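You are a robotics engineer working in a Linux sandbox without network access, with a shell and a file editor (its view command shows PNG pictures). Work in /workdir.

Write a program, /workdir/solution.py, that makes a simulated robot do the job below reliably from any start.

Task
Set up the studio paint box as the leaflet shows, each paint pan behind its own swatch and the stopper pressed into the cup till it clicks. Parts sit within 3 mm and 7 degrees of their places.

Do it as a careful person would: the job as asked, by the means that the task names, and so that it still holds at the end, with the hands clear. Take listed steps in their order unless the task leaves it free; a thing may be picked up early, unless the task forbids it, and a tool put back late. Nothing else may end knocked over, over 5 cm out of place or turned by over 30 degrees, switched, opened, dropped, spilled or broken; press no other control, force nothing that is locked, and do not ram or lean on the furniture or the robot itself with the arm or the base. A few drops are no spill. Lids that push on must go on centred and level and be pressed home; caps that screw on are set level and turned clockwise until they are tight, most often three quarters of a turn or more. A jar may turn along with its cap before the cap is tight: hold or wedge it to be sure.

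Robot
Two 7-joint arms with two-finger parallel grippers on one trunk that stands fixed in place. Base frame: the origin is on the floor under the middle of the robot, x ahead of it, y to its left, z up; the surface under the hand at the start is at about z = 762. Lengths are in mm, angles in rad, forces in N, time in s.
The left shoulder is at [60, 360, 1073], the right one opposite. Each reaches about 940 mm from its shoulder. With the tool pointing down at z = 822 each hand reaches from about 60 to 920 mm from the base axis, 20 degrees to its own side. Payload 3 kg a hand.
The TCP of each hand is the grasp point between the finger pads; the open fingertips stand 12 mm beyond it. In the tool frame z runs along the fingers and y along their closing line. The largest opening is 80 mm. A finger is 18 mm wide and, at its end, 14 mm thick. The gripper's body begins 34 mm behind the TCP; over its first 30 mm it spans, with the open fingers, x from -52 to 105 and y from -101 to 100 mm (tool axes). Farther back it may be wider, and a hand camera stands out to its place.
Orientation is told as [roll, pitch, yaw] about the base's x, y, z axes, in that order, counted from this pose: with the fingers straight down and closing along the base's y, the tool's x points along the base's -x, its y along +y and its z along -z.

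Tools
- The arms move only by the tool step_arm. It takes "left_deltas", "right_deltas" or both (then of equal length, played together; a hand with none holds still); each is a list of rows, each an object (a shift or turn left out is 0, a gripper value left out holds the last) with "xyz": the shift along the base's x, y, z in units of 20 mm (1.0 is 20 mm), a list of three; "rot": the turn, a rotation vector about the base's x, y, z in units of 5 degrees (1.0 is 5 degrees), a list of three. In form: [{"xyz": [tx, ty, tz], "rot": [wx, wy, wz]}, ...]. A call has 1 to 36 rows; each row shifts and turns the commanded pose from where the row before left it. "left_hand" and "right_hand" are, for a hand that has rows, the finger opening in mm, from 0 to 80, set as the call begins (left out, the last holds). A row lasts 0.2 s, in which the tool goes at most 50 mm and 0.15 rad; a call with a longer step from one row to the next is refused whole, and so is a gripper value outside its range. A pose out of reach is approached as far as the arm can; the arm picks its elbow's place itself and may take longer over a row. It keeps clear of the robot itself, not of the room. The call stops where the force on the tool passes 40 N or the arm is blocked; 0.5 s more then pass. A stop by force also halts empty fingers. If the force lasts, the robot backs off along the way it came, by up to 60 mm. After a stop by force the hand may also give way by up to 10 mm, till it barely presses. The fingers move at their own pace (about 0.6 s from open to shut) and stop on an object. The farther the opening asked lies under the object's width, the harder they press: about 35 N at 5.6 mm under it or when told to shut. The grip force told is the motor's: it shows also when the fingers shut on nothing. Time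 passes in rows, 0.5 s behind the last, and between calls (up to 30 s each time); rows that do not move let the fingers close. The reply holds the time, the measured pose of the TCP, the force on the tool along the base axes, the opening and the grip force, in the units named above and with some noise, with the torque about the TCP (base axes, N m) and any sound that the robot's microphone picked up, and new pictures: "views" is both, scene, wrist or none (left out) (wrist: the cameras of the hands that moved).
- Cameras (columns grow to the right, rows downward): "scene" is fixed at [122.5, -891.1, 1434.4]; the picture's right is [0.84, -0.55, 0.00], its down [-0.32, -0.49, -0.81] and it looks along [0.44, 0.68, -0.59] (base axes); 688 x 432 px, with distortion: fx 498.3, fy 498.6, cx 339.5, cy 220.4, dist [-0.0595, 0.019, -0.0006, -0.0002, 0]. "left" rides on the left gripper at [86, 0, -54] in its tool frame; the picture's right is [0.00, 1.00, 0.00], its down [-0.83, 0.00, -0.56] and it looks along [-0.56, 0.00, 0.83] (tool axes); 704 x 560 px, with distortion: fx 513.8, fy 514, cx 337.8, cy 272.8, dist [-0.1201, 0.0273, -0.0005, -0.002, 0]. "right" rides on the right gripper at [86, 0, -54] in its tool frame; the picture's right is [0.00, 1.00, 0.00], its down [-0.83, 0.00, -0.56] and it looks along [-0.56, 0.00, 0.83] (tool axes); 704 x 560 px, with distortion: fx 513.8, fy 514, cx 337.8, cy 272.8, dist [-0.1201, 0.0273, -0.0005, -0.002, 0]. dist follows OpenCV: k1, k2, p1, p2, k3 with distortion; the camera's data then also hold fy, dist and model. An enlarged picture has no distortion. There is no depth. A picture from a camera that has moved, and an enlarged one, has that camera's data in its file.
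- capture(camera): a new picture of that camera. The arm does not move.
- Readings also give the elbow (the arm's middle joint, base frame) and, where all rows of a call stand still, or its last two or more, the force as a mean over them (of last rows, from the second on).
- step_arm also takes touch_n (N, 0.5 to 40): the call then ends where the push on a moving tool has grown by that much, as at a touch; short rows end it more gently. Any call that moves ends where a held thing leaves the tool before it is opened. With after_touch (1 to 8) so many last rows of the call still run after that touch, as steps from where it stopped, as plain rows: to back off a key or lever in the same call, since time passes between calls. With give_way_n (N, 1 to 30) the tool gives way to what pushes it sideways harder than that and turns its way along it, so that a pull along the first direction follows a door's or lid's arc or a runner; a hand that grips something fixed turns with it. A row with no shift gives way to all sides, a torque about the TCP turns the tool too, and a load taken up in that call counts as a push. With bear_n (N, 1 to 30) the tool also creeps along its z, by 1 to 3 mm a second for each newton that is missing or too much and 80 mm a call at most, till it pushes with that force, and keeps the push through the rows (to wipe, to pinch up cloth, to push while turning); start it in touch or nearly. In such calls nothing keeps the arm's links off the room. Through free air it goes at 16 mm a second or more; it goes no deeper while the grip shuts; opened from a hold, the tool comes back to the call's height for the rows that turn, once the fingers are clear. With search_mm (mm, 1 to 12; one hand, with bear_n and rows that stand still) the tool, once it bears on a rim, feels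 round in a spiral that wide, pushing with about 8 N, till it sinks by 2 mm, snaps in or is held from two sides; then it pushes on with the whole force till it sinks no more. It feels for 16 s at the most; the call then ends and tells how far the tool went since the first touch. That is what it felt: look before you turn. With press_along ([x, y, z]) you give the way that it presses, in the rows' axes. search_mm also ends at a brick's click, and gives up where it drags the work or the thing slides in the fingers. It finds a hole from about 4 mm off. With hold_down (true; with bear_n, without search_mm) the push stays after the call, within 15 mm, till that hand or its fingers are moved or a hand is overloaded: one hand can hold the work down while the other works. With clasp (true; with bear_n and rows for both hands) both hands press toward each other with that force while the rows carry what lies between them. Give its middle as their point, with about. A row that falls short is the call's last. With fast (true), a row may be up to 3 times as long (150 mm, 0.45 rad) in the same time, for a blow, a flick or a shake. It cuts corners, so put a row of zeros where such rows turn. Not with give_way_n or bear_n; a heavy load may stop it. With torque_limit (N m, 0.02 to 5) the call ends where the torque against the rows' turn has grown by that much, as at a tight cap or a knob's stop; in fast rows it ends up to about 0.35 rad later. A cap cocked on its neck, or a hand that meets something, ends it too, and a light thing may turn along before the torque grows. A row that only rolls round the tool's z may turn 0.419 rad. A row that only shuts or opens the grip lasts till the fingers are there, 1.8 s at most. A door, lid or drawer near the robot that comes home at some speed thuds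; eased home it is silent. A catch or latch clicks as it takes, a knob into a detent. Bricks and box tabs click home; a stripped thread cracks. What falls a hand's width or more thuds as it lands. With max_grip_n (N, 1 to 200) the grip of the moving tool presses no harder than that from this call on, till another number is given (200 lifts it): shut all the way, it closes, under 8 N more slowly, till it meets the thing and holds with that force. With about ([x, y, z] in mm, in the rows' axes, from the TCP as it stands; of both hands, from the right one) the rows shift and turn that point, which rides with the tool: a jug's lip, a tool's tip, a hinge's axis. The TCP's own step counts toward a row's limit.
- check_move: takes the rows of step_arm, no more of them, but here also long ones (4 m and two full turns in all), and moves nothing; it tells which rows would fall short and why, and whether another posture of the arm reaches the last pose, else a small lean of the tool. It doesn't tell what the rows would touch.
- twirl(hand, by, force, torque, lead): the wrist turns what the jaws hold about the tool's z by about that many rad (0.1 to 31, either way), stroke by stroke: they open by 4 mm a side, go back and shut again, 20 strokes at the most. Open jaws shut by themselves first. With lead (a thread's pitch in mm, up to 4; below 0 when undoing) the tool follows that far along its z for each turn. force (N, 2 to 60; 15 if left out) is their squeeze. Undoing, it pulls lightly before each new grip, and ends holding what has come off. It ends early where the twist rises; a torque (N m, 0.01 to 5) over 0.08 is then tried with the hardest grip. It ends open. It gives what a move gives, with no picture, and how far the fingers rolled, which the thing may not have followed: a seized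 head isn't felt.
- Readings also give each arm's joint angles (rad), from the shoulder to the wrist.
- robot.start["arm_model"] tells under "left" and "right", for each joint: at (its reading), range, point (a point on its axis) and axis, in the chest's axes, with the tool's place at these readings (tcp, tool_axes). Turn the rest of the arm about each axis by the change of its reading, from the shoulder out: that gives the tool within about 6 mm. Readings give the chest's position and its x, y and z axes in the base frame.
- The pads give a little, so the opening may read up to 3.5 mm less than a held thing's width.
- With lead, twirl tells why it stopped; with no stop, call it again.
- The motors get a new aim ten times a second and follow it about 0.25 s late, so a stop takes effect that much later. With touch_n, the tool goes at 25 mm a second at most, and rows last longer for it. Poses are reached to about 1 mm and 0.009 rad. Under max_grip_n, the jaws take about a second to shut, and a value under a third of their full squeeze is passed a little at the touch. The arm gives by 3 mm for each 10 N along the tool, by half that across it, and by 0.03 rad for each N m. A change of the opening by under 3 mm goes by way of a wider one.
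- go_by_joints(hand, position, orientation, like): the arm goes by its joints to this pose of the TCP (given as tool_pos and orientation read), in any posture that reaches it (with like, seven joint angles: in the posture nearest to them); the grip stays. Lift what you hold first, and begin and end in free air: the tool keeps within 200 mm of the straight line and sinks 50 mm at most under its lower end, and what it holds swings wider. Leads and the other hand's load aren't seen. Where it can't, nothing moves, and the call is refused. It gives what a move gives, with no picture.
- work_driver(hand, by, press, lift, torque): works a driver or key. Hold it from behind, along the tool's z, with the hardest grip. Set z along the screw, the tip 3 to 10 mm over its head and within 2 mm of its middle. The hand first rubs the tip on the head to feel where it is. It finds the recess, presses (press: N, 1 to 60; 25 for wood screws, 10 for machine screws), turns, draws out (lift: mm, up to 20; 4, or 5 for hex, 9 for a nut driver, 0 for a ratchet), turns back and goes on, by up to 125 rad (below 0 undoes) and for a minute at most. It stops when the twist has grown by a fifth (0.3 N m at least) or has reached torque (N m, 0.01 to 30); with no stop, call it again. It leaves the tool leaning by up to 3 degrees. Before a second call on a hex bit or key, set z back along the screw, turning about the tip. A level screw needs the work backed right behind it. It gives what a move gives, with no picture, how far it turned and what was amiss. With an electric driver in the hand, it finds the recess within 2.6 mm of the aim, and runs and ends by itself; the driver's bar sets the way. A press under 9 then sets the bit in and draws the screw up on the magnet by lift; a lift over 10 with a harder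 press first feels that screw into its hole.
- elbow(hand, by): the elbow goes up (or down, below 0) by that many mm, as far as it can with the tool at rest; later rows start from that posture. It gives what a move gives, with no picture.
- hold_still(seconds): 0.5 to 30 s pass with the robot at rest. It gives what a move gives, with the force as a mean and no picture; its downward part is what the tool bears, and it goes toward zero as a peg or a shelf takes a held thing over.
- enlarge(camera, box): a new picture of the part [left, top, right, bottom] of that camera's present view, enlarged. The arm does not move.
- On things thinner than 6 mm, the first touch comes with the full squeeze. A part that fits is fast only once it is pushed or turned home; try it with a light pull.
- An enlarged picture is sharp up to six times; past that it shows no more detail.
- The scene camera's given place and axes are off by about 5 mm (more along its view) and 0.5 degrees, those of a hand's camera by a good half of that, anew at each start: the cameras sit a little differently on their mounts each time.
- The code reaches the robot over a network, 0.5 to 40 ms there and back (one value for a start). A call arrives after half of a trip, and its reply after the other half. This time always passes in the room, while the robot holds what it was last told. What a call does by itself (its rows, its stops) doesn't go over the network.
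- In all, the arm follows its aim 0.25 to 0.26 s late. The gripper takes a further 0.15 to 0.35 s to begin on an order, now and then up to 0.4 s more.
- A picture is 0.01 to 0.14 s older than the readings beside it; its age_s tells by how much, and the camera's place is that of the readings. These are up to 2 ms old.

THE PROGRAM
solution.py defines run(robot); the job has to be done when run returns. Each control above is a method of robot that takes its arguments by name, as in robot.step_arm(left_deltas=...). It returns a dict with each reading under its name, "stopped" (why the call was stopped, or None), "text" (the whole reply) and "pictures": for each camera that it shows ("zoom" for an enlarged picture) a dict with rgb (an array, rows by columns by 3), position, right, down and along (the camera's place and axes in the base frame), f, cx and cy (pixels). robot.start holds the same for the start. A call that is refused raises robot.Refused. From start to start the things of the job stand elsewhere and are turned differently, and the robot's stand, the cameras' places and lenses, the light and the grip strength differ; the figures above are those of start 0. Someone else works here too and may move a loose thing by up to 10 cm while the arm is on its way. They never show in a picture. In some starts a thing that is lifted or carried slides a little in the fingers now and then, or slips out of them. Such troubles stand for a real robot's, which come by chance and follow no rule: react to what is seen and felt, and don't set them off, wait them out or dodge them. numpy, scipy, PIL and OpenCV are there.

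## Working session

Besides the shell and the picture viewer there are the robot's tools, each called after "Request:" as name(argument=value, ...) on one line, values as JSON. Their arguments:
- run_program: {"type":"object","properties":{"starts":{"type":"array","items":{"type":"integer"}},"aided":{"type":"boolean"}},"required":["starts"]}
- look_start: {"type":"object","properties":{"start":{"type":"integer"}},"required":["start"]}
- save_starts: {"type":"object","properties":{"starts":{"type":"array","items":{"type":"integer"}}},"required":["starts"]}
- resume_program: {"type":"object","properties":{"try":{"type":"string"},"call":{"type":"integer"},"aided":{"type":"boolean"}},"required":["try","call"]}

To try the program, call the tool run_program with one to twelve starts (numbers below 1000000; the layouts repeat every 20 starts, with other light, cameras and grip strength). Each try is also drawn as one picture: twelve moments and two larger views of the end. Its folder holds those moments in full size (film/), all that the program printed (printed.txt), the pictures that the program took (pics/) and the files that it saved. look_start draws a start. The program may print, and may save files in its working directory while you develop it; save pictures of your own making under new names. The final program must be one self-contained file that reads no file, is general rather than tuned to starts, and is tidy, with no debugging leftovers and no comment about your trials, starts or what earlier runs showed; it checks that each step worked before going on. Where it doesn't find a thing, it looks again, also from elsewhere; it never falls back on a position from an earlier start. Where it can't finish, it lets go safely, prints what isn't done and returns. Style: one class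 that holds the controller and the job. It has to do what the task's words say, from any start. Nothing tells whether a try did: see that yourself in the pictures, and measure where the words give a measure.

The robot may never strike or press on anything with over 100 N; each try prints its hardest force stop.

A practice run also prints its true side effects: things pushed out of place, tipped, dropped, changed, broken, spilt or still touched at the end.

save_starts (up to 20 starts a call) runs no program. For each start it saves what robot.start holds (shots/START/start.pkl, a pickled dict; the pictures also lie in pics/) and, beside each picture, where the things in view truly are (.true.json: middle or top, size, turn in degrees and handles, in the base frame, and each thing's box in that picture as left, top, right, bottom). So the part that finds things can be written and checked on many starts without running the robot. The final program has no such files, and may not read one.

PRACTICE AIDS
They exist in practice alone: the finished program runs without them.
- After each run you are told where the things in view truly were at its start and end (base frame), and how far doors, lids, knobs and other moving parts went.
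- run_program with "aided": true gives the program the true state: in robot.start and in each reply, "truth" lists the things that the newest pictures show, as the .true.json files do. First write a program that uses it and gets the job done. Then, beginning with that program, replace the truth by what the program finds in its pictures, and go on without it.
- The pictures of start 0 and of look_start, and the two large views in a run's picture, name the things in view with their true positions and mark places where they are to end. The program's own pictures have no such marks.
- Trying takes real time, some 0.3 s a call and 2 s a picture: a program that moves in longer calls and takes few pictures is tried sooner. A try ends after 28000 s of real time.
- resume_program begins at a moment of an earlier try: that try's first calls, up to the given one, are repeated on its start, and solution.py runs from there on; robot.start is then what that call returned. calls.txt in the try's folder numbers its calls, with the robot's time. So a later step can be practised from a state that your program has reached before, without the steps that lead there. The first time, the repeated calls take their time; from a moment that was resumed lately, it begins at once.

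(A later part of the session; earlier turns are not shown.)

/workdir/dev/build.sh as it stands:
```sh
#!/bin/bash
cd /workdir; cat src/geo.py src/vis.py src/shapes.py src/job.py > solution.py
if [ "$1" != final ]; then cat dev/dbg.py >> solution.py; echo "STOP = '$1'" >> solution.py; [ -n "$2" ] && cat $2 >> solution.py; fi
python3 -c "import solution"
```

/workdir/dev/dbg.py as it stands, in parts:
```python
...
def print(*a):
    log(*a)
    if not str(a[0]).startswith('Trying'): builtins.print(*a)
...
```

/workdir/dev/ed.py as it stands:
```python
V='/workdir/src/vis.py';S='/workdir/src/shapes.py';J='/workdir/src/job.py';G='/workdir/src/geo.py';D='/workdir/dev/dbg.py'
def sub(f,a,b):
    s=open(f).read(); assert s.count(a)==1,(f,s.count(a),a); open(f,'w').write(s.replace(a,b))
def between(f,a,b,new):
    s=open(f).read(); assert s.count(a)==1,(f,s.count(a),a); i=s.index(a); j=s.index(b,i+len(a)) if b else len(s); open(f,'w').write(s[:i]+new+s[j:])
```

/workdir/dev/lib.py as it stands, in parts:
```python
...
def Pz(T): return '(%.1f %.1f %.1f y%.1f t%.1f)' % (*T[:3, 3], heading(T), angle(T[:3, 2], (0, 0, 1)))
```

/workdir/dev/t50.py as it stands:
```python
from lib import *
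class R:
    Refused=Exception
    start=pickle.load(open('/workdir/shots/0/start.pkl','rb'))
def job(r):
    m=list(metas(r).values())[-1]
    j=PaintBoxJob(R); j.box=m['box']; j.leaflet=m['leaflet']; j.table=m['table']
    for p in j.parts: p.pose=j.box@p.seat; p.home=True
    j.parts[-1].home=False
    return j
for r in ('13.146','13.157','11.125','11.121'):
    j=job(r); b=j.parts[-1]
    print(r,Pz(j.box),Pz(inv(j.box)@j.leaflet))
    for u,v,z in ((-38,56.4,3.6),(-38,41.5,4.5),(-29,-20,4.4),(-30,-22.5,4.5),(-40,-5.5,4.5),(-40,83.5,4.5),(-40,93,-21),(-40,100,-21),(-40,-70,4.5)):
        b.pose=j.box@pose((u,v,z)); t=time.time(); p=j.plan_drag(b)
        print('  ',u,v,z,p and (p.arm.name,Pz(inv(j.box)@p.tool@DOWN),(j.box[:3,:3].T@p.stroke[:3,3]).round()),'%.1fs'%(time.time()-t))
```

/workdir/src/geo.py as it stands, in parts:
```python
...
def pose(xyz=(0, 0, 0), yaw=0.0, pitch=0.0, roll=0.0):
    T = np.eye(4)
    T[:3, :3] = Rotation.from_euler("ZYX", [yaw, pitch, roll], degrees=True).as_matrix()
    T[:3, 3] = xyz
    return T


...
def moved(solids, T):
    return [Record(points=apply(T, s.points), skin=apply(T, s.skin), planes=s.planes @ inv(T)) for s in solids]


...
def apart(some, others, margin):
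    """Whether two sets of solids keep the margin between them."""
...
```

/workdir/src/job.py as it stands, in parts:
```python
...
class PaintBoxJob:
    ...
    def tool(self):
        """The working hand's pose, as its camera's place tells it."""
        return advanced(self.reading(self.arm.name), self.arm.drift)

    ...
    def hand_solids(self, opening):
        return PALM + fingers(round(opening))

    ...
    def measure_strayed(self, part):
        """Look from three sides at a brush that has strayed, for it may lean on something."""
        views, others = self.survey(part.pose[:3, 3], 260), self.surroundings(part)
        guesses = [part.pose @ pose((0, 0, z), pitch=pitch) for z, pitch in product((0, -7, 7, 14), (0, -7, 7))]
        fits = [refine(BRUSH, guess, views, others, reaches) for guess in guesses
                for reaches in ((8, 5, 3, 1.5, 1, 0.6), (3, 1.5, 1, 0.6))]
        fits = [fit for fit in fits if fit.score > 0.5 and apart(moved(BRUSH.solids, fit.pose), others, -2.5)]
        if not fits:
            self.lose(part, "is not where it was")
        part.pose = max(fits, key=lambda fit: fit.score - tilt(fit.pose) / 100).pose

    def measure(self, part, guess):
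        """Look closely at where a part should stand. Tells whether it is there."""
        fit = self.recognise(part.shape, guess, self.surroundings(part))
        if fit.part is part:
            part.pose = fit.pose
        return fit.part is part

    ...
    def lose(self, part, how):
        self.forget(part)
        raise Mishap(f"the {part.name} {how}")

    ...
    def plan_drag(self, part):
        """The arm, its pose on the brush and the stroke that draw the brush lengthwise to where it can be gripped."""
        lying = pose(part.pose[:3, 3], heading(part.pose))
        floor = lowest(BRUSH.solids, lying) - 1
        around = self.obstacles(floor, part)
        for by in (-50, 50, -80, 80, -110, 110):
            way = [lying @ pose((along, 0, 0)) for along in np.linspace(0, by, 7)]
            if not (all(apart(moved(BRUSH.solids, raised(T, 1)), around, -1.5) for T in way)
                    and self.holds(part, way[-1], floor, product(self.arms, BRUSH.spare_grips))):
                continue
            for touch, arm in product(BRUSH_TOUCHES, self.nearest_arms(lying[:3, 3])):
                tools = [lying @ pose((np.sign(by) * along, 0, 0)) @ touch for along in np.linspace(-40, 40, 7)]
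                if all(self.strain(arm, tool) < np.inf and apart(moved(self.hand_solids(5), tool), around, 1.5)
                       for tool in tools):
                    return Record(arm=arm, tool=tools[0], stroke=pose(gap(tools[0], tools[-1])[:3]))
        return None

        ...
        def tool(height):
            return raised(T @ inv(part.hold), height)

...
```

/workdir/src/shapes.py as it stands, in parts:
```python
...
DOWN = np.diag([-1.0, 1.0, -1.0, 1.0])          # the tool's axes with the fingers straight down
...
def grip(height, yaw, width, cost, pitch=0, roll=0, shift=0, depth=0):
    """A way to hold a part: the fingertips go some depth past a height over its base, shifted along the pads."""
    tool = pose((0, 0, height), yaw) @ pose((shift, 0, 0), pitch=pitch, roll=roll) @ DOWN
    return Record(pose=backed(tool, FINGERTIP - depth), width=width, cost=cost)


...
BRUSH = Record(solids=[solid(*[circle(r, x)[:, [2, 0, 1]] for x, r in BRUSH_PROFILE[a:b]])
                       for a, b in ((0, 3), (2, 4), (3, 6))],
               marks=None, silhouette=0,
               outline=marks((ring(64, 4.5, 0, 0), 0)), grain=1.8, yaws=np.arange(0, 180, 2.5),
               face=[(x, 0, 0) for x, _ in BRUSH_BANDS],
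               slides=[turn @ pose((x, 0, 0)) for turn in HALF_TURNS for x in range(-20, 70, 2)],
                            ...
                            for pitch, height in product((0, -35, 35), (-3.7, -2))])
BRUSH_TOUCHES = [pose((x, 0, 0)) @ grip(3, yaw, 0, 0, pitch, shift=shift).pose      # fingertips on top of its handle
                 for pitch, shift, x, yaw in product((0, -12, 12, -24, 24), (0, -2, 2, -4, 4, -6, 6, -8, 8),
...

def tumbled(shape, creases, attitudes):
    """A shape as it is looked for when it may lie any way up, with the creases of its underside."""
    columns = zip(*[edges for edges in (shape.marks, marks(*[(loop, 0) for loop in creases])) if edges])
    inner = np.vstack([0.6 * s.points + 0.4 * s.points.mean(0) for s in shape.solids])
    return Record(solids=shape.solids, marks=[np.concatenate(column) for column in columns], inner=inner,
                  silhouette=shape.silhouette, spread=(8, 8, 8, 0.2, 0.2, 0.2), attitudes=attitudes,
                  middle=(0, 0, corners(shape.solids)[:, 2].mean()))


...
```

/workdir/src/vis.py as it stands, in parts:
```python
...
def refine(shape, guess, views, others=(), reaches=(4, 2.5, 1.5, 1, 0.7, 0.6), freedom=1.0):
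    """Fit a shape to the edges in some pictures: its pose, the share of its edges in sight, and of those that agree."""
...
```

```bash
cd /workdir/dev && cat > e52.py <<'E'
from ed import *
between(J, "        guesses = [part.pose @ pose((0, 0, z), pitch=pitch)", "    def measure(self, part, guess):", '''        fit = max((refine(BRUSH, part.pose @ pose((0, 0, z), pitch=pitch), views, others, (8, 5, 3, 1.5, 1, 0.6))
                   for z, pitch in product((0, -7, 7, 14), (0, -7, 7, -14, 14))), key=lambda fit: fit.score)
        if fit.score < 0.6:
            self.lose(part, "is not where it was")
        part.pose = fit.pose

''')
between(S, "BRUSH_TOUCHES = ", "\n\ndef tumbled", '''BRUSH_TOUCHES = [pose((x, 0, 0), slant) @ grip(3, yaw, 0, 0, pitch, shift=shift).pose       # fingertips on its handle
                 for pitch, shift, slant, x, yaw in product((0, -15, 15), sorted(range(-8, 9, 2), key=abs),
                                                            (0, -2, 2), (-15, 0), (-90, 90))]
''')
sub(J, "tools = [lying @ pose((np.sign(by) * along, 0, 0)) @ touch for along in np.linspace(-40, 40, 7)]",
       "tools = [lying @ touch @ pose((0, along, 0)) for along in np.linspace(-40, 40, 7)]\n                tools.sort(key=lambda tool: by * tool[:3, 3] @ lying[:3, 0])")
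sub(J, "around, -1.5) for T in way", "around, -3) for T in way")
sub(J, "apart(moved(self.hand_solids(5), tool), around, 1.5)", "apart(moved(self.hand_solids(5), tool), around, 1)")
E
python e52.py && cat > t53.py <<'E'
exec(open('t50.py').read().split('for r in')[0])
for r in ('13.146','13.157','11.125'):
    j=job(r); b=j.parts[-1]
    for u,v,z,y in ((-40.8,55,4.7,-2),(-40,53,4.5,3),(-40,48,4.5,-4),(-38,56.4,3.6,0),(-38,41.5,4.5,0),(-30,-22.5,4.5,0),(-30,-14,4.5,5),(-30,-18,4.5,182),(-40,93,-21,0)):
        b.pose=j.box@pose((u,v,z),y); t=time.time(); p=j.plan_drag(b)
        print(r,u,v,z,y,p and (p.arm.name,Pz(inv(j.box)@p.tool@DOWN),(j.box[:3,:3].T@p.stroke[:3,3]).round()),'%.1fs'%(time.time()-t))
E
python t53.py
```

```text
13.146 -40.8 55 4.7 -2 ('right', '(-16.0 48.1 19.4 y88.0 t0.1)', array([-80.,   3.,  -0.])) 1.0s
13.146 -40 53 4.5 3 ('right', '(0.1 49.7 19.2 y91.0 t0.1)', array([-80.,  -1.,  -0.])) 0.9s
13.146 -40 48 4.5 -4 None 9.0s
13.146 -38 56.4 3.6 0 ('right', '(-13.0 50.4 18.3 y90.0 t0.1)', array([-80.,   0.,  -0.])) 1.0s
13.146 -38 41.5 4.5 0 ('right', '(-13.0 47.5 19.2 y90.0 t0.1)', array([-80.,   0.,  -0.])) 1.2s
13.146 -30 -22.5 4.5 0 ('right', '(-5.0 -16.5 19.2 y-90.0 t0.1)', array([-80.,   0.,  -0.])) 1.4s
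13.146 -30 -14 4.5 5 ('right', '(-5.2 -10.2 18.8 y-87.0 t14.9)', array([-80.,  -4.,  -0.])) 1.8s
13.146 -30 -18 4.5 182 ('right', '(25.0 -15.5 19.2 y-90.0 t0.1)', array([-80.,   0.,  -0.])) 4.6s
13.146 -40 93 -21 0 None 9.1s
13.157 -40.8 55 4.7 -2 ('right', '(-15.8 49.8 19.5 y90.0 t1.1)', array([-80.,  -0.,  -0.])) 1.0s
13.157 -40 53 4.5 3 ('right', '(0.1 50.0 19.3 y91.0 t1.1)', array([-80.,  -1.,   0.])) 0.9s
13.157 -40 48 4.5 -4 None 6.4s
13.157 -38 56.4 3.6 0 ('right', '(-13.0 50.7 18.4 y90.0 t1.1)', array([-80.,  -0.,  -0.])) 0.7s
13.157 -38 41.5 4.5 0 ('right', '(-13.0 47.8 19.1 y-90.0 t1.1)', array([-80.,  -0.,  -0.])) 0.7s
13.157 -30 -22.5 4.5 0 ('right', '(-5.0 -16.2 19.1 y-90.0 t1.1)', array([-80.,  -0.,  -0.])) 1.0s
13.157 -30 -14 4.5 5 ('right', '(-5.2 -9.9 18.7 y-87.0 t16.1)', array([-80.,  -4.,   0.])) 1.0s
13.157 -30 -18 4.5 182 ('right', '(25.0 -15.2 19.2 y-90.0 t1.1)', array([-80.,   0.,  -0.])) 2.6s
13.157 -40 93 -21 0 ('right', '(-15.0 99.3 -6.4 y90.0 t1.1)', array([-80.,  -0.,  -0.])) 0.7s
11.125 -40.8 55 4.7 -2 ('right', '(-95.8 49.5 19.5 y90.0 t0.1)', array([80., -0., -0.])) 1.1s
11.125 -40 53 4.5 3 ('right', '(-79.9 48.3 19.3 y91.0 t0.1)', array([80.,  1., -0.])) 1.4s
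11.125 -40 48 4.5 -4 None 0.8s
11.125 -38 56.4 3.6 0 ('right', '(-93.0 50.4 18.4 y90.0 t0.1)', array([80., -0., -0.])) 1.6s
11.125 -38 41.5 4.5 0 ('right', '(-13.0 47.5 19.1 y-90.0 t0.1)', array([-80.,   0.,   0.])) 0.5s
11.125 -30 -22.5 4.5 0 ('right', '(-5.0 -16.5 19.1 y-90.0 t0.1)', array([-80.,   0.,   0.])) 0.6s
11.125 -30 -14 4.5 5 ('right', '(-5.1 -10.2 18.8 y-87.0 t15.0)', array([-80.,  -4.,   0.])) 0.7s
11.125 -30 -18 4.5 182 ('right', '(-55.0 -15.5 19.2 y-90.0 t0.1)', array([80., -0., -0.])) 2.8s
11.125 -40 93 -21 0 None 1.5s
```

```bash
cd /workdir && bash dev/build.sh none dev/brushdrop.py; rm -f log.txt
```

```text
(no output)
```

Request:
run_program(starts=[200,201,203,206,208,217,214,205], aided=true)

```text
start 200: the program ran to its end; ended at 1425 s after 813 calls; force stops 1, the hardest at 40 N; side effects: none; picture: runs/018_start200/film.png
truly, at the start (base frame, mm): studio paint box middle [520.0, -186.0, 781.0], turned -87.0 degrees; yellow paint pan middle [509.0, -446.0, 778.0], turned -87.0 degrees; orange paint pan middle [509.0, 66.0, 778.0], turned -92.0 degrees; red paint pan middle [575.0, 12.0, 778.0], turned -90.0 degrees; pink paint pan middle [509.0, 174.0, 778.0], turned -95.0 degrees; purple paint pan middle [509.0, -554.0, 778.0], turned -95.0 degrees; blue paint pan middle [575.0, 120.0, 778.0], turned -93.0 degrees; teal paint pan middle [510.0, 3.0, 778.0], turned 36.0 degrees; green paint pan middle [509.0, -500.0, 778.0], turned -91.0 degrees; beige paint pan middle [575.0, 66.0, 778.0], turned -86.0 degrees; brown paint pan middle [509.0, -392.0, 778.0], turned -94.0 degrees; black paint pan middle [491.0, 126.0, 778.0], turned 102.0 degrees; white paint pan middle [575.0, 174.0, 778.0],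 turned -89.0 degrees; mixing dish middle [682.0, -549.0, 776.0], turned -125.0 degrees; water cup middle [602.0, -483.0, 789.0], turned -90.0 degrees; studio paintbrush middle [635.0, 90.0, 782.0], turned -180.0 degrees
truly, at the end (base frame, mm): studio paint box middle [520.0, -185.0, 781.0], turned -87.0 degrees; yellow paint pan middle [532.0, -69.0, 786.0], turned -87.0 degrees; orange paint pan middle [533.0, -99.0, 786.0], turned -87.0 degrees; red paint pan middle [534.0, -130.0, 786.0], turned -87.0 degrees; pink paint pan middle [536.0, -161.0, 786.0], turned -87.0 degrees; purple paint pan middle [538.0, -192.0, 786.0], turned -87.0 degrees; blue paint pan middle [540.0, -223.0, 786.0], turned -87.0 degrees; teal paint pan middle [468.0, -72.0, 785.0], turned 93.0 degrees; green paint pan middle [469.0, -102.0, 785.0], turned -87.0 degrees; beige paint pan middle [471.0, -134.0, 785.0], turned -87.0 degrees; brown paint pan middle [473.0, -164.0, 785.0], turned -87.0 degrees; black paint pan middle [474.0, -195.0, 785.0], turned 93.0 degrees; white paint pan middle [476.0, -227.0, 785.0], turned -87.0 degrees; mixing dish middle [474.0, -285.0, 785.0], turned -87.0 degrees; water cup middle [543.0, -283.0, 797.0], turned -72.0 degrees; studio paintbrush middle [587.0, -142.0, 799.0], turned 3.0 degrees
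drop 0 recovered
drop 1 recovered
drop 2 recovered
drop 3 recovered
drop 4 recovered
drop 5 recovered
drop 6 recovered
The paint box is set up.

start 201: the program ran to its end; ended at 771 s after 557 calls; force stops 0; side effects: none; picture: runs/018_start201/film.png
truly, at the start (base frame, mm): studio paint box middle [619.0, -246.0, 781.0], turned -90.0 degrees; yellow paint pan middle [540.0, -501.0, 778.0], turned 133.0 degrees; orange paint pan middle [559.0, 16.0, 778.0], turned -92.0 degrees; red paint pan middle [625.0, -38.0, 778.0], turned -90.0 degrees; pink paint pan middle [559.0, 124.0, 778.0], turned -95.0 degrees; purple paint pan middle [548.0, -598.0, 778.0], turned 9.0 degrees; blue paint pan middle [625.0, 70.0, 778.0], turned -93.0 degrees; teal paint pan middle [559.0, -38.0, 778.0], turned -85.0 degrees; green paint pan middle [559.0, -550.0, 778.0], turned -91.0 degrees; beige paint pan middle [625.0, 16.0, 778.0], turned -86.0 degrees; brown paint pan middle [559.0, -442.0, 778.0], turned -94.0 degrees; black paint pan middle [559.0, 70.0, 778.0], turned -88.0 degrees; white paint pan middle [622.0, 141.0, 778.0], turned -77.0 degrees; mixing dish middle [662.0, -447.0, 779.0], turned 57.0 degrees; water cup middle [652.0, -533.0, 789.0], turned -90.0 degrees; studio paintbrush middle [685.0, 40.0, 782.0], turned -180.0 degrees
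truly, at the end (base frame, mm): studio paint box middle [619.0, -246.0, 781.0], turned -90.0 degrees; yellow paint pan middle [637.0, -130.0, 786.0], turned 90.0 degrees; orange paint pan middle [637.0, -161.0, 787.0], turned -89.0 degrees; red paint pan middle [637.0, -192.0, 787.0], turned -90.0 degrees; pink paint pan middle [637.0, -223.0, 787.0], turned -90.0 degrees; purple paint pan middle [638.0, -254.0, 787.0], turned -89.0 degrees; blue paint pan middle [637.0, -285.0, 787.0], turned -90.0 degrees; teal paint pan middle [573.0, -131.0, 787.0], turned -90.0 degrees; green paint pan middle [573.0, -162.0, 787.0], turned -90.0 degrees; beige paint pan middle [572.0, -192.0, 787.0], turned -90.0 degrees; brown paint pan middle [573.0, -223.0, 787.0], turned -90.0 degrees; black paint pan middle [573.0, -254.0, 787.0], turned -90.0 degrees; white paint pan middle [574.0, -286.0, 787.0], turned -90.0 degrees; mixing dish middle [570.0, -345.0, 787.0], turned 90.0 degrees; water cup middle [638.0, -344.0, 797.0], turned -74.0 degrees; studio paintbrush middle [641.0, -113.0, 798.0], turned -47.0 degrees
drop 0 FAILED the brush cannot be put in its place
Not done: brush

start 203: the program ran to its end; ended at 1382 s after 819 calls; force stops 0; side effects: none; picture: runs/018_start203/film.png
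truly, at the start (base frame, mm): studio paint box middle [635.0, -189.0, 781.0], turned -90.0 degrees; yellow paint pan middle [609.0, -446.0, 778.0], turned -87.0 degrees; orange paint pan middle [609.0, 66.0, 778.0], turned -92.0 degrees; red paint pan middle [675.0, 12.0, 778.0], turned -90.0 degrees; pink paint pan middle [609.0, 174.0, 778.0], turned -95.0 degrees; purple paint pan middle [627.0, -548.0, 778.0], turned -127.0 degrees; blue paint pan middle [675.0, 120.0, 778.0], turned -93.0 degrees; teal paint pan middle [609.0, 12.0, 778.0], turned -85.0 degrees; green paint pan middle [609.0, -500.0, 778.0], turned -91.0 degrees; beige paint pan middle [675.0, 66.0, 778.0], turned -86.0 degrees; brown paint pan middle [609.0, -392.0, 778.0], turned -94.0 degrees; black paint pan middle [609.0, 120.0, 778.0], turned -88.0 degrees; white paint pan middle [675.0, 174.0, 778.0], turned -89.0 degrees; mixing dish middle [843.0, -559.0, 771.0], turned -94.0 degrees; water cup middle [702.0, -483.0, 789.0], turned -90.0 degrees; studio paintbrush middle [735.0, 90.0, 782.0], turned -180.0 degrees
truly, at the end (base frame, mm): studio paint box middle [634.0, -188.0, 781.0], turned -90.0 degrees; yellow paint pan middle [652.0, -73.0, 786.0], turned -90.0 degrees; orange paint pan middle [652.0, -103.0, 786.0], turned -90.0 degrees; red paint pan middle [652.0, -135.0, 786.0], turned -90.0 degrees; pink paint pan middle [652.0, -165.0, 786.0], turned -90.0 degrees; purple paint pan middle [652.0, -196.0, 786.0], turned -90.0 degrees; blue paint pan middle [652.0, -227.0, 786.0], turned -90.0 degrees; teal paint pan middle [587.0, -72.0, 785.0], turned -90.0 degrees; green paint pan middle [588.0, -104.0, 785.0], turned -90.0 degrees; beige paint pan middle [588.0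, -135.0, 785.0], turned -90.0 degrees; brown paint pan middle [588.0, -165.0, 785.0], turned -90.0 degrees; black paint pan middle [588.0, -196.0, 785.0], turned -90.0 degrees; white paint pan middle [589.0, -228.0, 785.0], turned -89.0 degrees; mixing dish middle [584.0, -286.0, 785.0], turned -89.0 degrees; water cup middle [652.0, -286.0, 796.0], turned -74.0 degrees; studio paintbrush middle [704.0, -147.0, 799.0], turned -180.0 degrees
drop 0 recovered
drop 1 recovered
drop 2 recovered
drop 3 recovered
drop 4 recovered
drop 5 recovered
drop 6 recovered
The paint box is set up.

start 206: the program ran to its end; ended at 1311 s after 824 calls; force stops 2, the hardest at 40 N; side effects: none; picture: runs/018_start206/film.png
truly, at the start (base frame, mm): studio paint box middle [567.0, -190.0, 781.0], turned -90.0 degrees; yellow paint pan middle [509.0, -446.0, 778.0], turned -87.0 degrees; orange paint pan middle [509.0, 66.0, 778.0], turned -92.0 degrees; red paint pan middle [575.0, -4.0, 778.0], turned -118.0 degrees; pink paint pan middle [509.0, 174.0, 778.0], turned -95.0 degrees; purple paint pan middle [509.0, -554.0, 778.0], turned -95.0 degrees; blue paint pan middle [575.0, 120.0, 778.0], turned -93.0 degrees; teal paint pan middle [509.0, 12.0, 778.0], turned -85.0 degrees; green paint pan middle [516.0, -496.0, 778.0], turned -41.0 degrees; beige paint pan middle [575.0, 66.0, 778.0], turned -86.0 degrees; brown paint pan middle [509.0, -392.0, 778.0], turned -94.0 degrees; black paint pan middle [509.0, 120.0, 778.0], turned -88.0 degrees; white paint pan middle [575.0, 174.0, 778.0], turned -89.0 degrees; mixing dish middle [594.0, -383.0, 779.0], turned 54.0 degrees; water cup middle [622.0, -477.0, 789.0], turned -12.0 degrees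; studio paintbrush middle [635.0, 90.0, 782.0], turned 180.0 degrees
truly, at the end (base frame, mm): studio paint box middle [569.0, -190.0, 781.0], turned -89.0 degrees; yellow paint pan middle [586.0, -73.0, 787.0], turned -89.0 degrees; orange paint pan middle [586.0, -104.0, 787.0], turned -89.0 degrees; red paint pan middle [587.0, -135.0, 787.0], turned -89.0 degrees; pink paint pan middle [587.0, -166.0, 787.0], turned -89.0 degrees; purple paint pan middle [587.0, -197.0, 787.0], turned -90.0 degrees; blue paint pan middle [587.0, -228.0, 787.0], turned -89.0 degrees; teal paint pan middle [522.0, -74.0, 787.0], turned -89.0 degrees; green paint pan middle [522.0, -105.0, 787.0], turned 91.0 degrees; beige paint pan middle [523.0, -136.0, 787.0], turned -89.0 degrees; brown paint pan middle [523.0, -167.0, 787.0], turned -89.0 degrees; black paint pan middle [523.0, -198.0, 787.0], turned -89.0 degrees; white paint pan middle [523.0, -229.0, 787.0], turned -89.0 degrees; mixing dish middle [520.0, -288.0, 787.0], turned 91.0 degrees; water cup middle [588.0, -287.0, 797.0], turned 4.0 degrees; studio paintbrush middle [639.0, -150.0, 799.0], turned -179.0 degrees
drop 0 recovered
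drop 1 recovered
drop 2 recovered
drop 3 recovered
drop 4 recovered
drop 5 recovered
drop 6 recovered
The paint box is set up.

start 208: the program ran to its end; ended at 1498 s after 912 calls; force stops 2, the hardest at 40 N; side effects: none; picture: runs/018_start208/film.png
truly, at the start (base frame, mm): studio paint box middle [663.0, -235.0, 781.0], turned -92.0 degrees; yellow paint pan middle [611.0, -481.0, 778.0], turned -86.0 degrees; orange paint pan middle [609.0, 16.0, 778.0], turned -92.0 degrees; red paint pan middle [675.0, -38.0, 778.0], turned -90.0 degrees; pink paint pan middle [609.0, 124.0, 778.0], turned -95.0 degrees; purple paint pan middle [612.0, -589.0, 778.0], turned -94.0 degrees; blue paint pan middle [691.0, 71.0, 778.0], turned -45.0 degrees; teal paint pan middle [609.0, -38.0, 778.0], turned -85.0 degrees; green paint pan middle [602.0, -541.0, 778.0], turned -63.0 degrees; beige paint pan middle [675.0, 16.0, 778.0], turned -86.0 degrees; brown paint pan middle [611.0, -427.0, 778.0], turned -93.0 degrees; black paint pan middle [609.0, 70.0, 778.0], turned -88.0 degrees; white paint pan middle [675.0, 124.0, 778.0], turned -89.0 degrees; mixing dish middle [704.0, -439.0, 779.0], turned -89.0 degrees; water cup middle [704.0, -517.0, 789.0], turned -89.0 degrees; studio paintbrush middle [735.0, 40.0, 782.0], turned 180.0 degrees
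truly, at the end (base frame, mm): studio paint box middle [664.0, -235.0, 781.0], turned -92.0 degrees; yellow paint pan middle [686.0, -119.0, 787.0], turned -92.0 degrees; orange paint pan middle [685.0, -150.0, 787.0], turned -92.0 degrees; red paint pan middle [684.0, -181.0, 787.0], turned -92.0 degrees; pink paint pan middle [683.0, -212.0, 787.0], turned -92.0 degrees; purple paint pan middle [682.0, -243.0, 787.0], turned -92.0 degrees; blue paint pan middle [681.0, -274.0, 787.0], turned -92.0 degrees; teal paint pan middle [622.0, -117.0, 787.0], turned -92.0 degrees; green paint pan middle [621.0, -148.0, 787.0], turned 88.0 degrees; beige paint pan middle [620.0, -179.0, 787.0], turned -92.0 degrees; brown paint pan middle [619.0, -210.0, 787.0], turned -92.0 degrees; black paint pan middle [618.0, -241.0, 787.0], turned -92.0 degrees; white paint pan middle [616.0, -273.0, 787.0], turned -92.0 degrees; mixing dish middle [611.0, -331.0, 787.0], turned -92.0 degrees; water cup middle [679.0, -334.0, 797.0], turned -76.0 degrees; studio paintbrush middle [736.0, -197.0, 799.0], turned 178.0 degrees
drop 0 recovered
drop 1 recovered
drop 2 recovered
drop 3 recovered
drop 4 recovered
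drop 5 recovered
drop 6 recovered
The paint box is set up.

start 217: the program ran to its end; ended at 1548 s after 932 calls; force stops 0; side effects: none; picture: runs/018_start217/film.png
truly, at the start (base frame, mm): studio paint box middle [627.0, -197.0, 781.0], turned -91.0 degrees; yellow paint pan middle [609.0, -446.0, 778.0], turned -87.0 degrees; orange paint pan middle [609.0, 84.0, 778.0], turned -92.0 degrees; red paint pan middle [674.0, 30.0, 778.0], turned -90.0 degrees; pink paint pan middle [609.0, 192.0, 778.0], turned -95.0 degrees; purple paint pan middle [626.0, -564.0, 778.0], turned -130.0 degrees; blue paint pan middle [675.0, 138.0, 778.0], turned -93.0 degrees; teal paint pan middle [608.0, 30.0, 778.0], turned -85.0 degrees; green paint pan middle [609.0, -500.0, 778.0], turned -91.0 degrees; beige paint pan middle [675.0, 84.0, 778.0], turned -86.0 degrees; brown paint pan middle [609.0, -392.0, 778.0], turned -94.0 degrees; black paint pan middle [609.0, 138.0, 778.0], turned -88.0 degrees; white paint pan middle [675.0, 192.0, 778.0], turned -89.0 degrees; mixing dish middle [719.0, -431.0, 779.0], turned -3.0 degrees; water cup middle [720.0, -495.0, 789.0], turned 1.0 degrees; studio paintbrush middle [735.0, 108.0, 782.0], turned 180.0 degrees
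truly, at the end (base frame, mm): studio paint box middle [628.0, -197.0, 781.0], turned -91.0 degrees; yellow paint pan middle [648.0, -81.0, 786.0], turned -91.0 degrees; orange paint pan middle [647.0, -112.0, 786.0], turned -91.0 degrees; red paint pan middle [647.0, -143.0, 786.0], turned -91.0 degrees; pink paint pan middle [647.0, -174.0, 786.0], turned -91.0 degrees; purple paint pan middle [646.0, -204.0, 786.0], turned -91.0 degrees; blue paint pan middle [646.0, -236.0, 786.0], turned -91.0 degrees; teal paint pan middle [584.0, -79.0, 785.0], turned -91.0 degrees; green paint pan middle [584.0, -110.0, 785.0], turned -91.0 degrees; beige paint pan middle [583.0, -141.0, 785.0], turned -91.0 degrees; brown paint pan middle [583.0, -173.0, 785.0], turned -91.0 degrees; black paint pan middle [582.0, -204.0, 785.0], turned -91.0 degrees; white paint pan middle [581.0, -234.0, 785.0], turned -91.0 degrees; mixing dish middle [576.0, -293.0, 785.0], turned 89.0 degrees; water cup middle [644.0, -295.0, 797.0], turned 16.0 degrees; studio paintbrush middle [699.0, -160.0, 799.0], turned -1.0 degrees
drop 0 recovered
drop 1 recovered
drop 2 recovered
drop 3 recovered
drop 4 recovered
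drop 5 recovered
drop 6 recovered
The paint box is set up.

start 214: the program ran to its end; ended at 1504 s after 1001 calls; force stops 0; side effects: none; picture: runs/018_start214/film.png
truly, at the start (base frame, mm): studio paint box middle [712.0, -202.0, 781.0], turned -92.0 degrees; yellow paint pan middle [659.0, -446.0, 778.0], turned -87.0 degrees; orange paint pan middle [659.0, 66.0, 778.0], turned -92.0 degrees; red paint pan middle [725.0, 12.0, 778.0], turned -90.0 degrees; pink paint pan middle [659.0, 174.0, 778.0], turned -95.0 degrees; purple paint pan middle [675.0, -554.0, 778.0], turned -1.0 degrees; blue paint pan middle [725.0, 120.0, 778.0], turned -93.0 degrees; teal paint pan middle [659.0, 12.0, 778.0], turned -85.0 degrees; green paint pan middle [659.0, -500.0, 778.0], turned -91.0 degrees; beige paint pan middle [725.0, 66.0, 778.0], turned -86.0 degrees; brown paint pan middle [659.0, -392.0, 778.0], turned -94.0 degrees; black paint pan middle [659.0, 120.0, 778.0], turned -88.0 degrees; white paint pan middle [725.0, 174.0, 778.0], turned -89.0 degrees; mixing dish middle [840.0, -556.0, 775.0], turned -22.0 degrees; water cup middle [752.0, -483.0, 789.0], turned -90.0 degrees; studio paintbrush middle [785.0, 90.0, 782.0], turned -180.0 degrees
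truly, at the end (base frame, mm): studio paint box middle [712.0, -202.0, 781.0], turned -92.0 degrees; yellow paint pan middle [736.0, -86.0, 786.0], turned -92.0 degrees; orange paint pan middle [734.0, -117.0, 787.0], turned -92.0 degrees; red paint pan middle [733.0, -149.0, 787.0], turned -92.0 degrees; pink paint pan middle [732.0, -179.0, 787.0], turned -92.0 degrees; purple paint pan middle [730.0, -211.0, 787.0], turned 87.0 degrees; blue paint pan middle [729.0, -241.0, 787.0], turned -93.0 degrees; teal paint pan middle [671.0, -84.0, 787.0], turned -92.0 degrees; green paint pan middle [670.0, -115.0, 787.0], turned -92.0 degrees; beige paint pan middle [669.0, -146.0, 787.0], turned -92.0 degrees; brown paint pan middle [667.0, -178.0, 787.0], turned -92.0 degrees; black paint pan middle [666.0, -208.0, 787.0], turned -92.0 degrees; white paint pan middle [665.0, -240.0, 787.0], turned -92.0 degrees; mixing dish middle [659.0, -298.0, 787.0], turned 88.0 degrees; water cup middle [727.0, -301.0, 797.0], turned -77.0 degrees; studio paintbrush middle [740.0, -67.0, 798.0], turned -135.0 degrees
drop 0 recovered
drop 1 recovered
drop 2 FAILED the brush cannot be put in its place
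Not done: brush

start 205: the program ran to its end; ended at 1599 s after 992 calls; force stops 2, the hardest at 40 N; side effects: none; picture: runs/018_start205/film.png
truly, at the start (base frame, mm): studio paint box middle [751.0, -186.0, 781.0], turned -91.0 degrees; yellow paint pan middle [709.0, -446.0, 778.0], turned -87.0 degrees; orange paint pan middle [709.0, 66.0, 778.0], turned -92.0 degrees; red paint pan middle [775.0, 12.0, 778.0], turned -90.0 degrees; pink paint pan middle [709.0, 174.0, 778.0], turned -95.0 degrees; purple paint pan middle [709.0, -554.0, 778.0], turned -95.0 degrees; blue paint pan middle [775.0, 120.0, 778.0], turned -93.0 degrees; teal paint pan middle [709.0, 12.0, 778.0], turned -85.0 degrees; green paint pan middle [709.0, -500.0, 778.0], turned -91.0 degrees; beige paint pan middle [775.0, 66.0, 778.0], turned -86.0 degrees; brown paint pan middle [709.0, -392.0, 778.0], turned -94.0 degrees; black paint pan middle [709.0, 120.0, 778.0], turned -88.0 degrees; white paint pan middle [775.0, 174.0, 778.0], turned -89.0 degrees; mixing dish middle [807.0, -380.0, 779.0], turned -37.0 degrees; water cup middle [802.0, -483.0, 789.0], turned -90.0 degrees; studio paintbrush middle [835.0, 90.0, 782.0], turned -180.0 degrees
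truly, at the end (base frame, mm): studio paint box middle [751.0, -186.0, 781.0], turned -91.0 degrees; yellow paint pan middle [771.0, -70.0, 787.0], turned -91.0 degrees; orange paint pan middle [771.0, -101.0, 787.0], turned -91.0 degrees; red paint pan middle [770.0, -132.0, 787.0], turned -91.0 degrees; pink paint pan middle [769.0, -163.0, 787.0], turned -91.0 degrees; purple paint pan middle [768.0, -193.0, 787.0], turned -91.0 degrees; blue paint pan middle [768.0, -225.0, 787.0], turned -91.0 degrees; teal paint pan middle [707.0, -69.0, 786.0], turned -91.0 degrees; green paint pan middle [707.0, -100.0, 786.0], turned -91.0 degrees; beige paint pan middle [705.0, -130.0, 786.0], turned -91.0 degrees; brown paint pan middle [705.0, -161.0, 786.0], turned -91.0 degrees; black paint pan middle [705.0, -193.0, 786.0], turned -91.0 degrees; white paint pan middle [704.0, -223.0, 786.0], turned -91.0 degrees; mixing dish middle [699.0, -283.0, 787.0], turned 89.0 degrees; water cup middle [768.0, -284.0, 797.0], turned -76.0 degrees; studio paintbrush middle [822.0, -147.0, 799.0], turned -1.0 degrees
drop 0 recovered
drop 1 recovered
drop 2 recovered
drop 3 recovered
drop 4 recovered
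drop 5 recovered
drop 6 recovered
The paint box is set up.
```

```bash
cd /workdir; ls; ls runs | tail -30; wc -l src/*.py; grep -B1 "passed its limit" runs/018_*/log.txt | cut -c1-260
```

```text
dev
keep
pics
runs
shots
solution.py
src
start0
015_start5012
015_start5013
015_start5014
015_start5015
015_start5016
015_start5017
015_start5018
015_start5019
016_start160
016_start161
016_start163
016_start166
016_start168
016_start177
017_start180
017_start181
017_start183
017_start186
017_start188
017_start192
017_start194
017_start197
018_start200
018_start201
018_start203
018_start205
018_start206
018_start208
018_start214
018_start217
  173 src/geo.py
  877 src/job.py
  169 src/shapes.py
  222 src/vis.py
 1441 total
runs/018_start200/log.txt-[718 t1244 r1903]   DRAG plan (-58.0 -15.2 5.0 y-4.7 t1.2) ('right', '(-33.0 -15.6 19.7 y-92.7 t1.2)', array([-80.,   4.,   0.])) 1.0s
runs/018_start200/log.txt:[724 t1275 r1928]    step: stopped in row 14 (right hand): the force on the tool passed its limit  (500.9 -94.1 805.8 y-179.0 t0.2) [-0.1, 0.4, 1.2] 5.5
--
runs/018_start205/log.txt-[470 t735 r1171]   plan brush right w9 open 21/21 cost 6.7 pick (563.0 -17.1 772.2 y89.2 t0.0) put (821.8 -132.9 809.5 y88.9 t4.1)  0.1s
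runs/018_start205/log.txt:[475 t741 r1177]    step: stopped in row 8 (right hand): the force on the tool passed its limit   (563.5 -16.8 773.0 y89.3 t0.2) [0.0, 0.1, 0.4] 21.6
--
runs/018_start205/log.txt-[737 t1191 r1854]   settle 4 [-0.1 -0.  -0.1] [-0.1  0.1 -0.4]
runs/018_start205/log.txt:[739 t1196 r1863]    step: stopped in row 9 (right hand): the force on the tool passed its limit   (736.5 -152.5 807.3 y179.2 t0.1) [-0.9, 0.3, 2.7] 4.0
--
runs/018_start206/log.txt-[662 t1019 r1621]   DRAG plan (-55.3 -5.2 4.8 y-0.1 t0.0) ('right', '(-30.3 -13.3 19.4 y89.9 t0.0)', array([-80.,   0.,   0.])) 1.3s
runs/018_start206/log.txt:[668 t1046 r1641]    step: stopped in row 4 (right hand): the force on the tool passed its limit   (555.9 -149.0 807.0 y0.7 t0.2) [-0.2, 0.7, 1.3] 5.6
--
runs/018_start206/log.txt-[678 t1061 r1676]   DRAG plan (-58.3 -4.7 4.6 y-0.1 t0.0) ('right', '(-33.3 -12.7 19.3 y89.9 t0.0)', array([-80.,   0.,   0.])) 1.0s
runs/018_start206/log.txt:[684 t1088 r1696]    step: stopped in row 6 (right hand): the force on the tool passed its limit   (554.8 -135.8 807.4 y0.6 t0.1) [-0.3, 0.5, 0.6] 6.3
--
runs/018_start208/log.txt-[494 t733 r1242]   DRAG plan (-48.1 -8.8 4.8 y0.1 t0.1) ('right', '(-23.2 -12.8 19.6 y90.1 t0.1)', array([-80.,  -0.,  -0.])) 1.2s
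runs/018_start208/log.txt:[499 t762 r1264]    step: stopped in row 10 (right hand): the force on the tool passed its limit  (653.0 -175.4 807.3 y-1.6 t0.0) [-0.1, -0.7, 0.9] 5.3
--
runs/018_start208/log.txt-[510 t778 r1314]   DRAG plan (-61.3 -6.6 4.9 y-0.5 t0.1) ('right', '(-36.4 -12.8 19.6 y89.5 t0.1)', array([-80.,   1.,  -0.])) 2.9s
runs/018_start208/log.txt:[516 t808 r1339]    step: stopped in row 16 (right hand): the force on the tool passed its limit  (653.4 -132.4 807.0 y-1.7 t0.1) [0.4, -0.4, -0.7] 4.4
```

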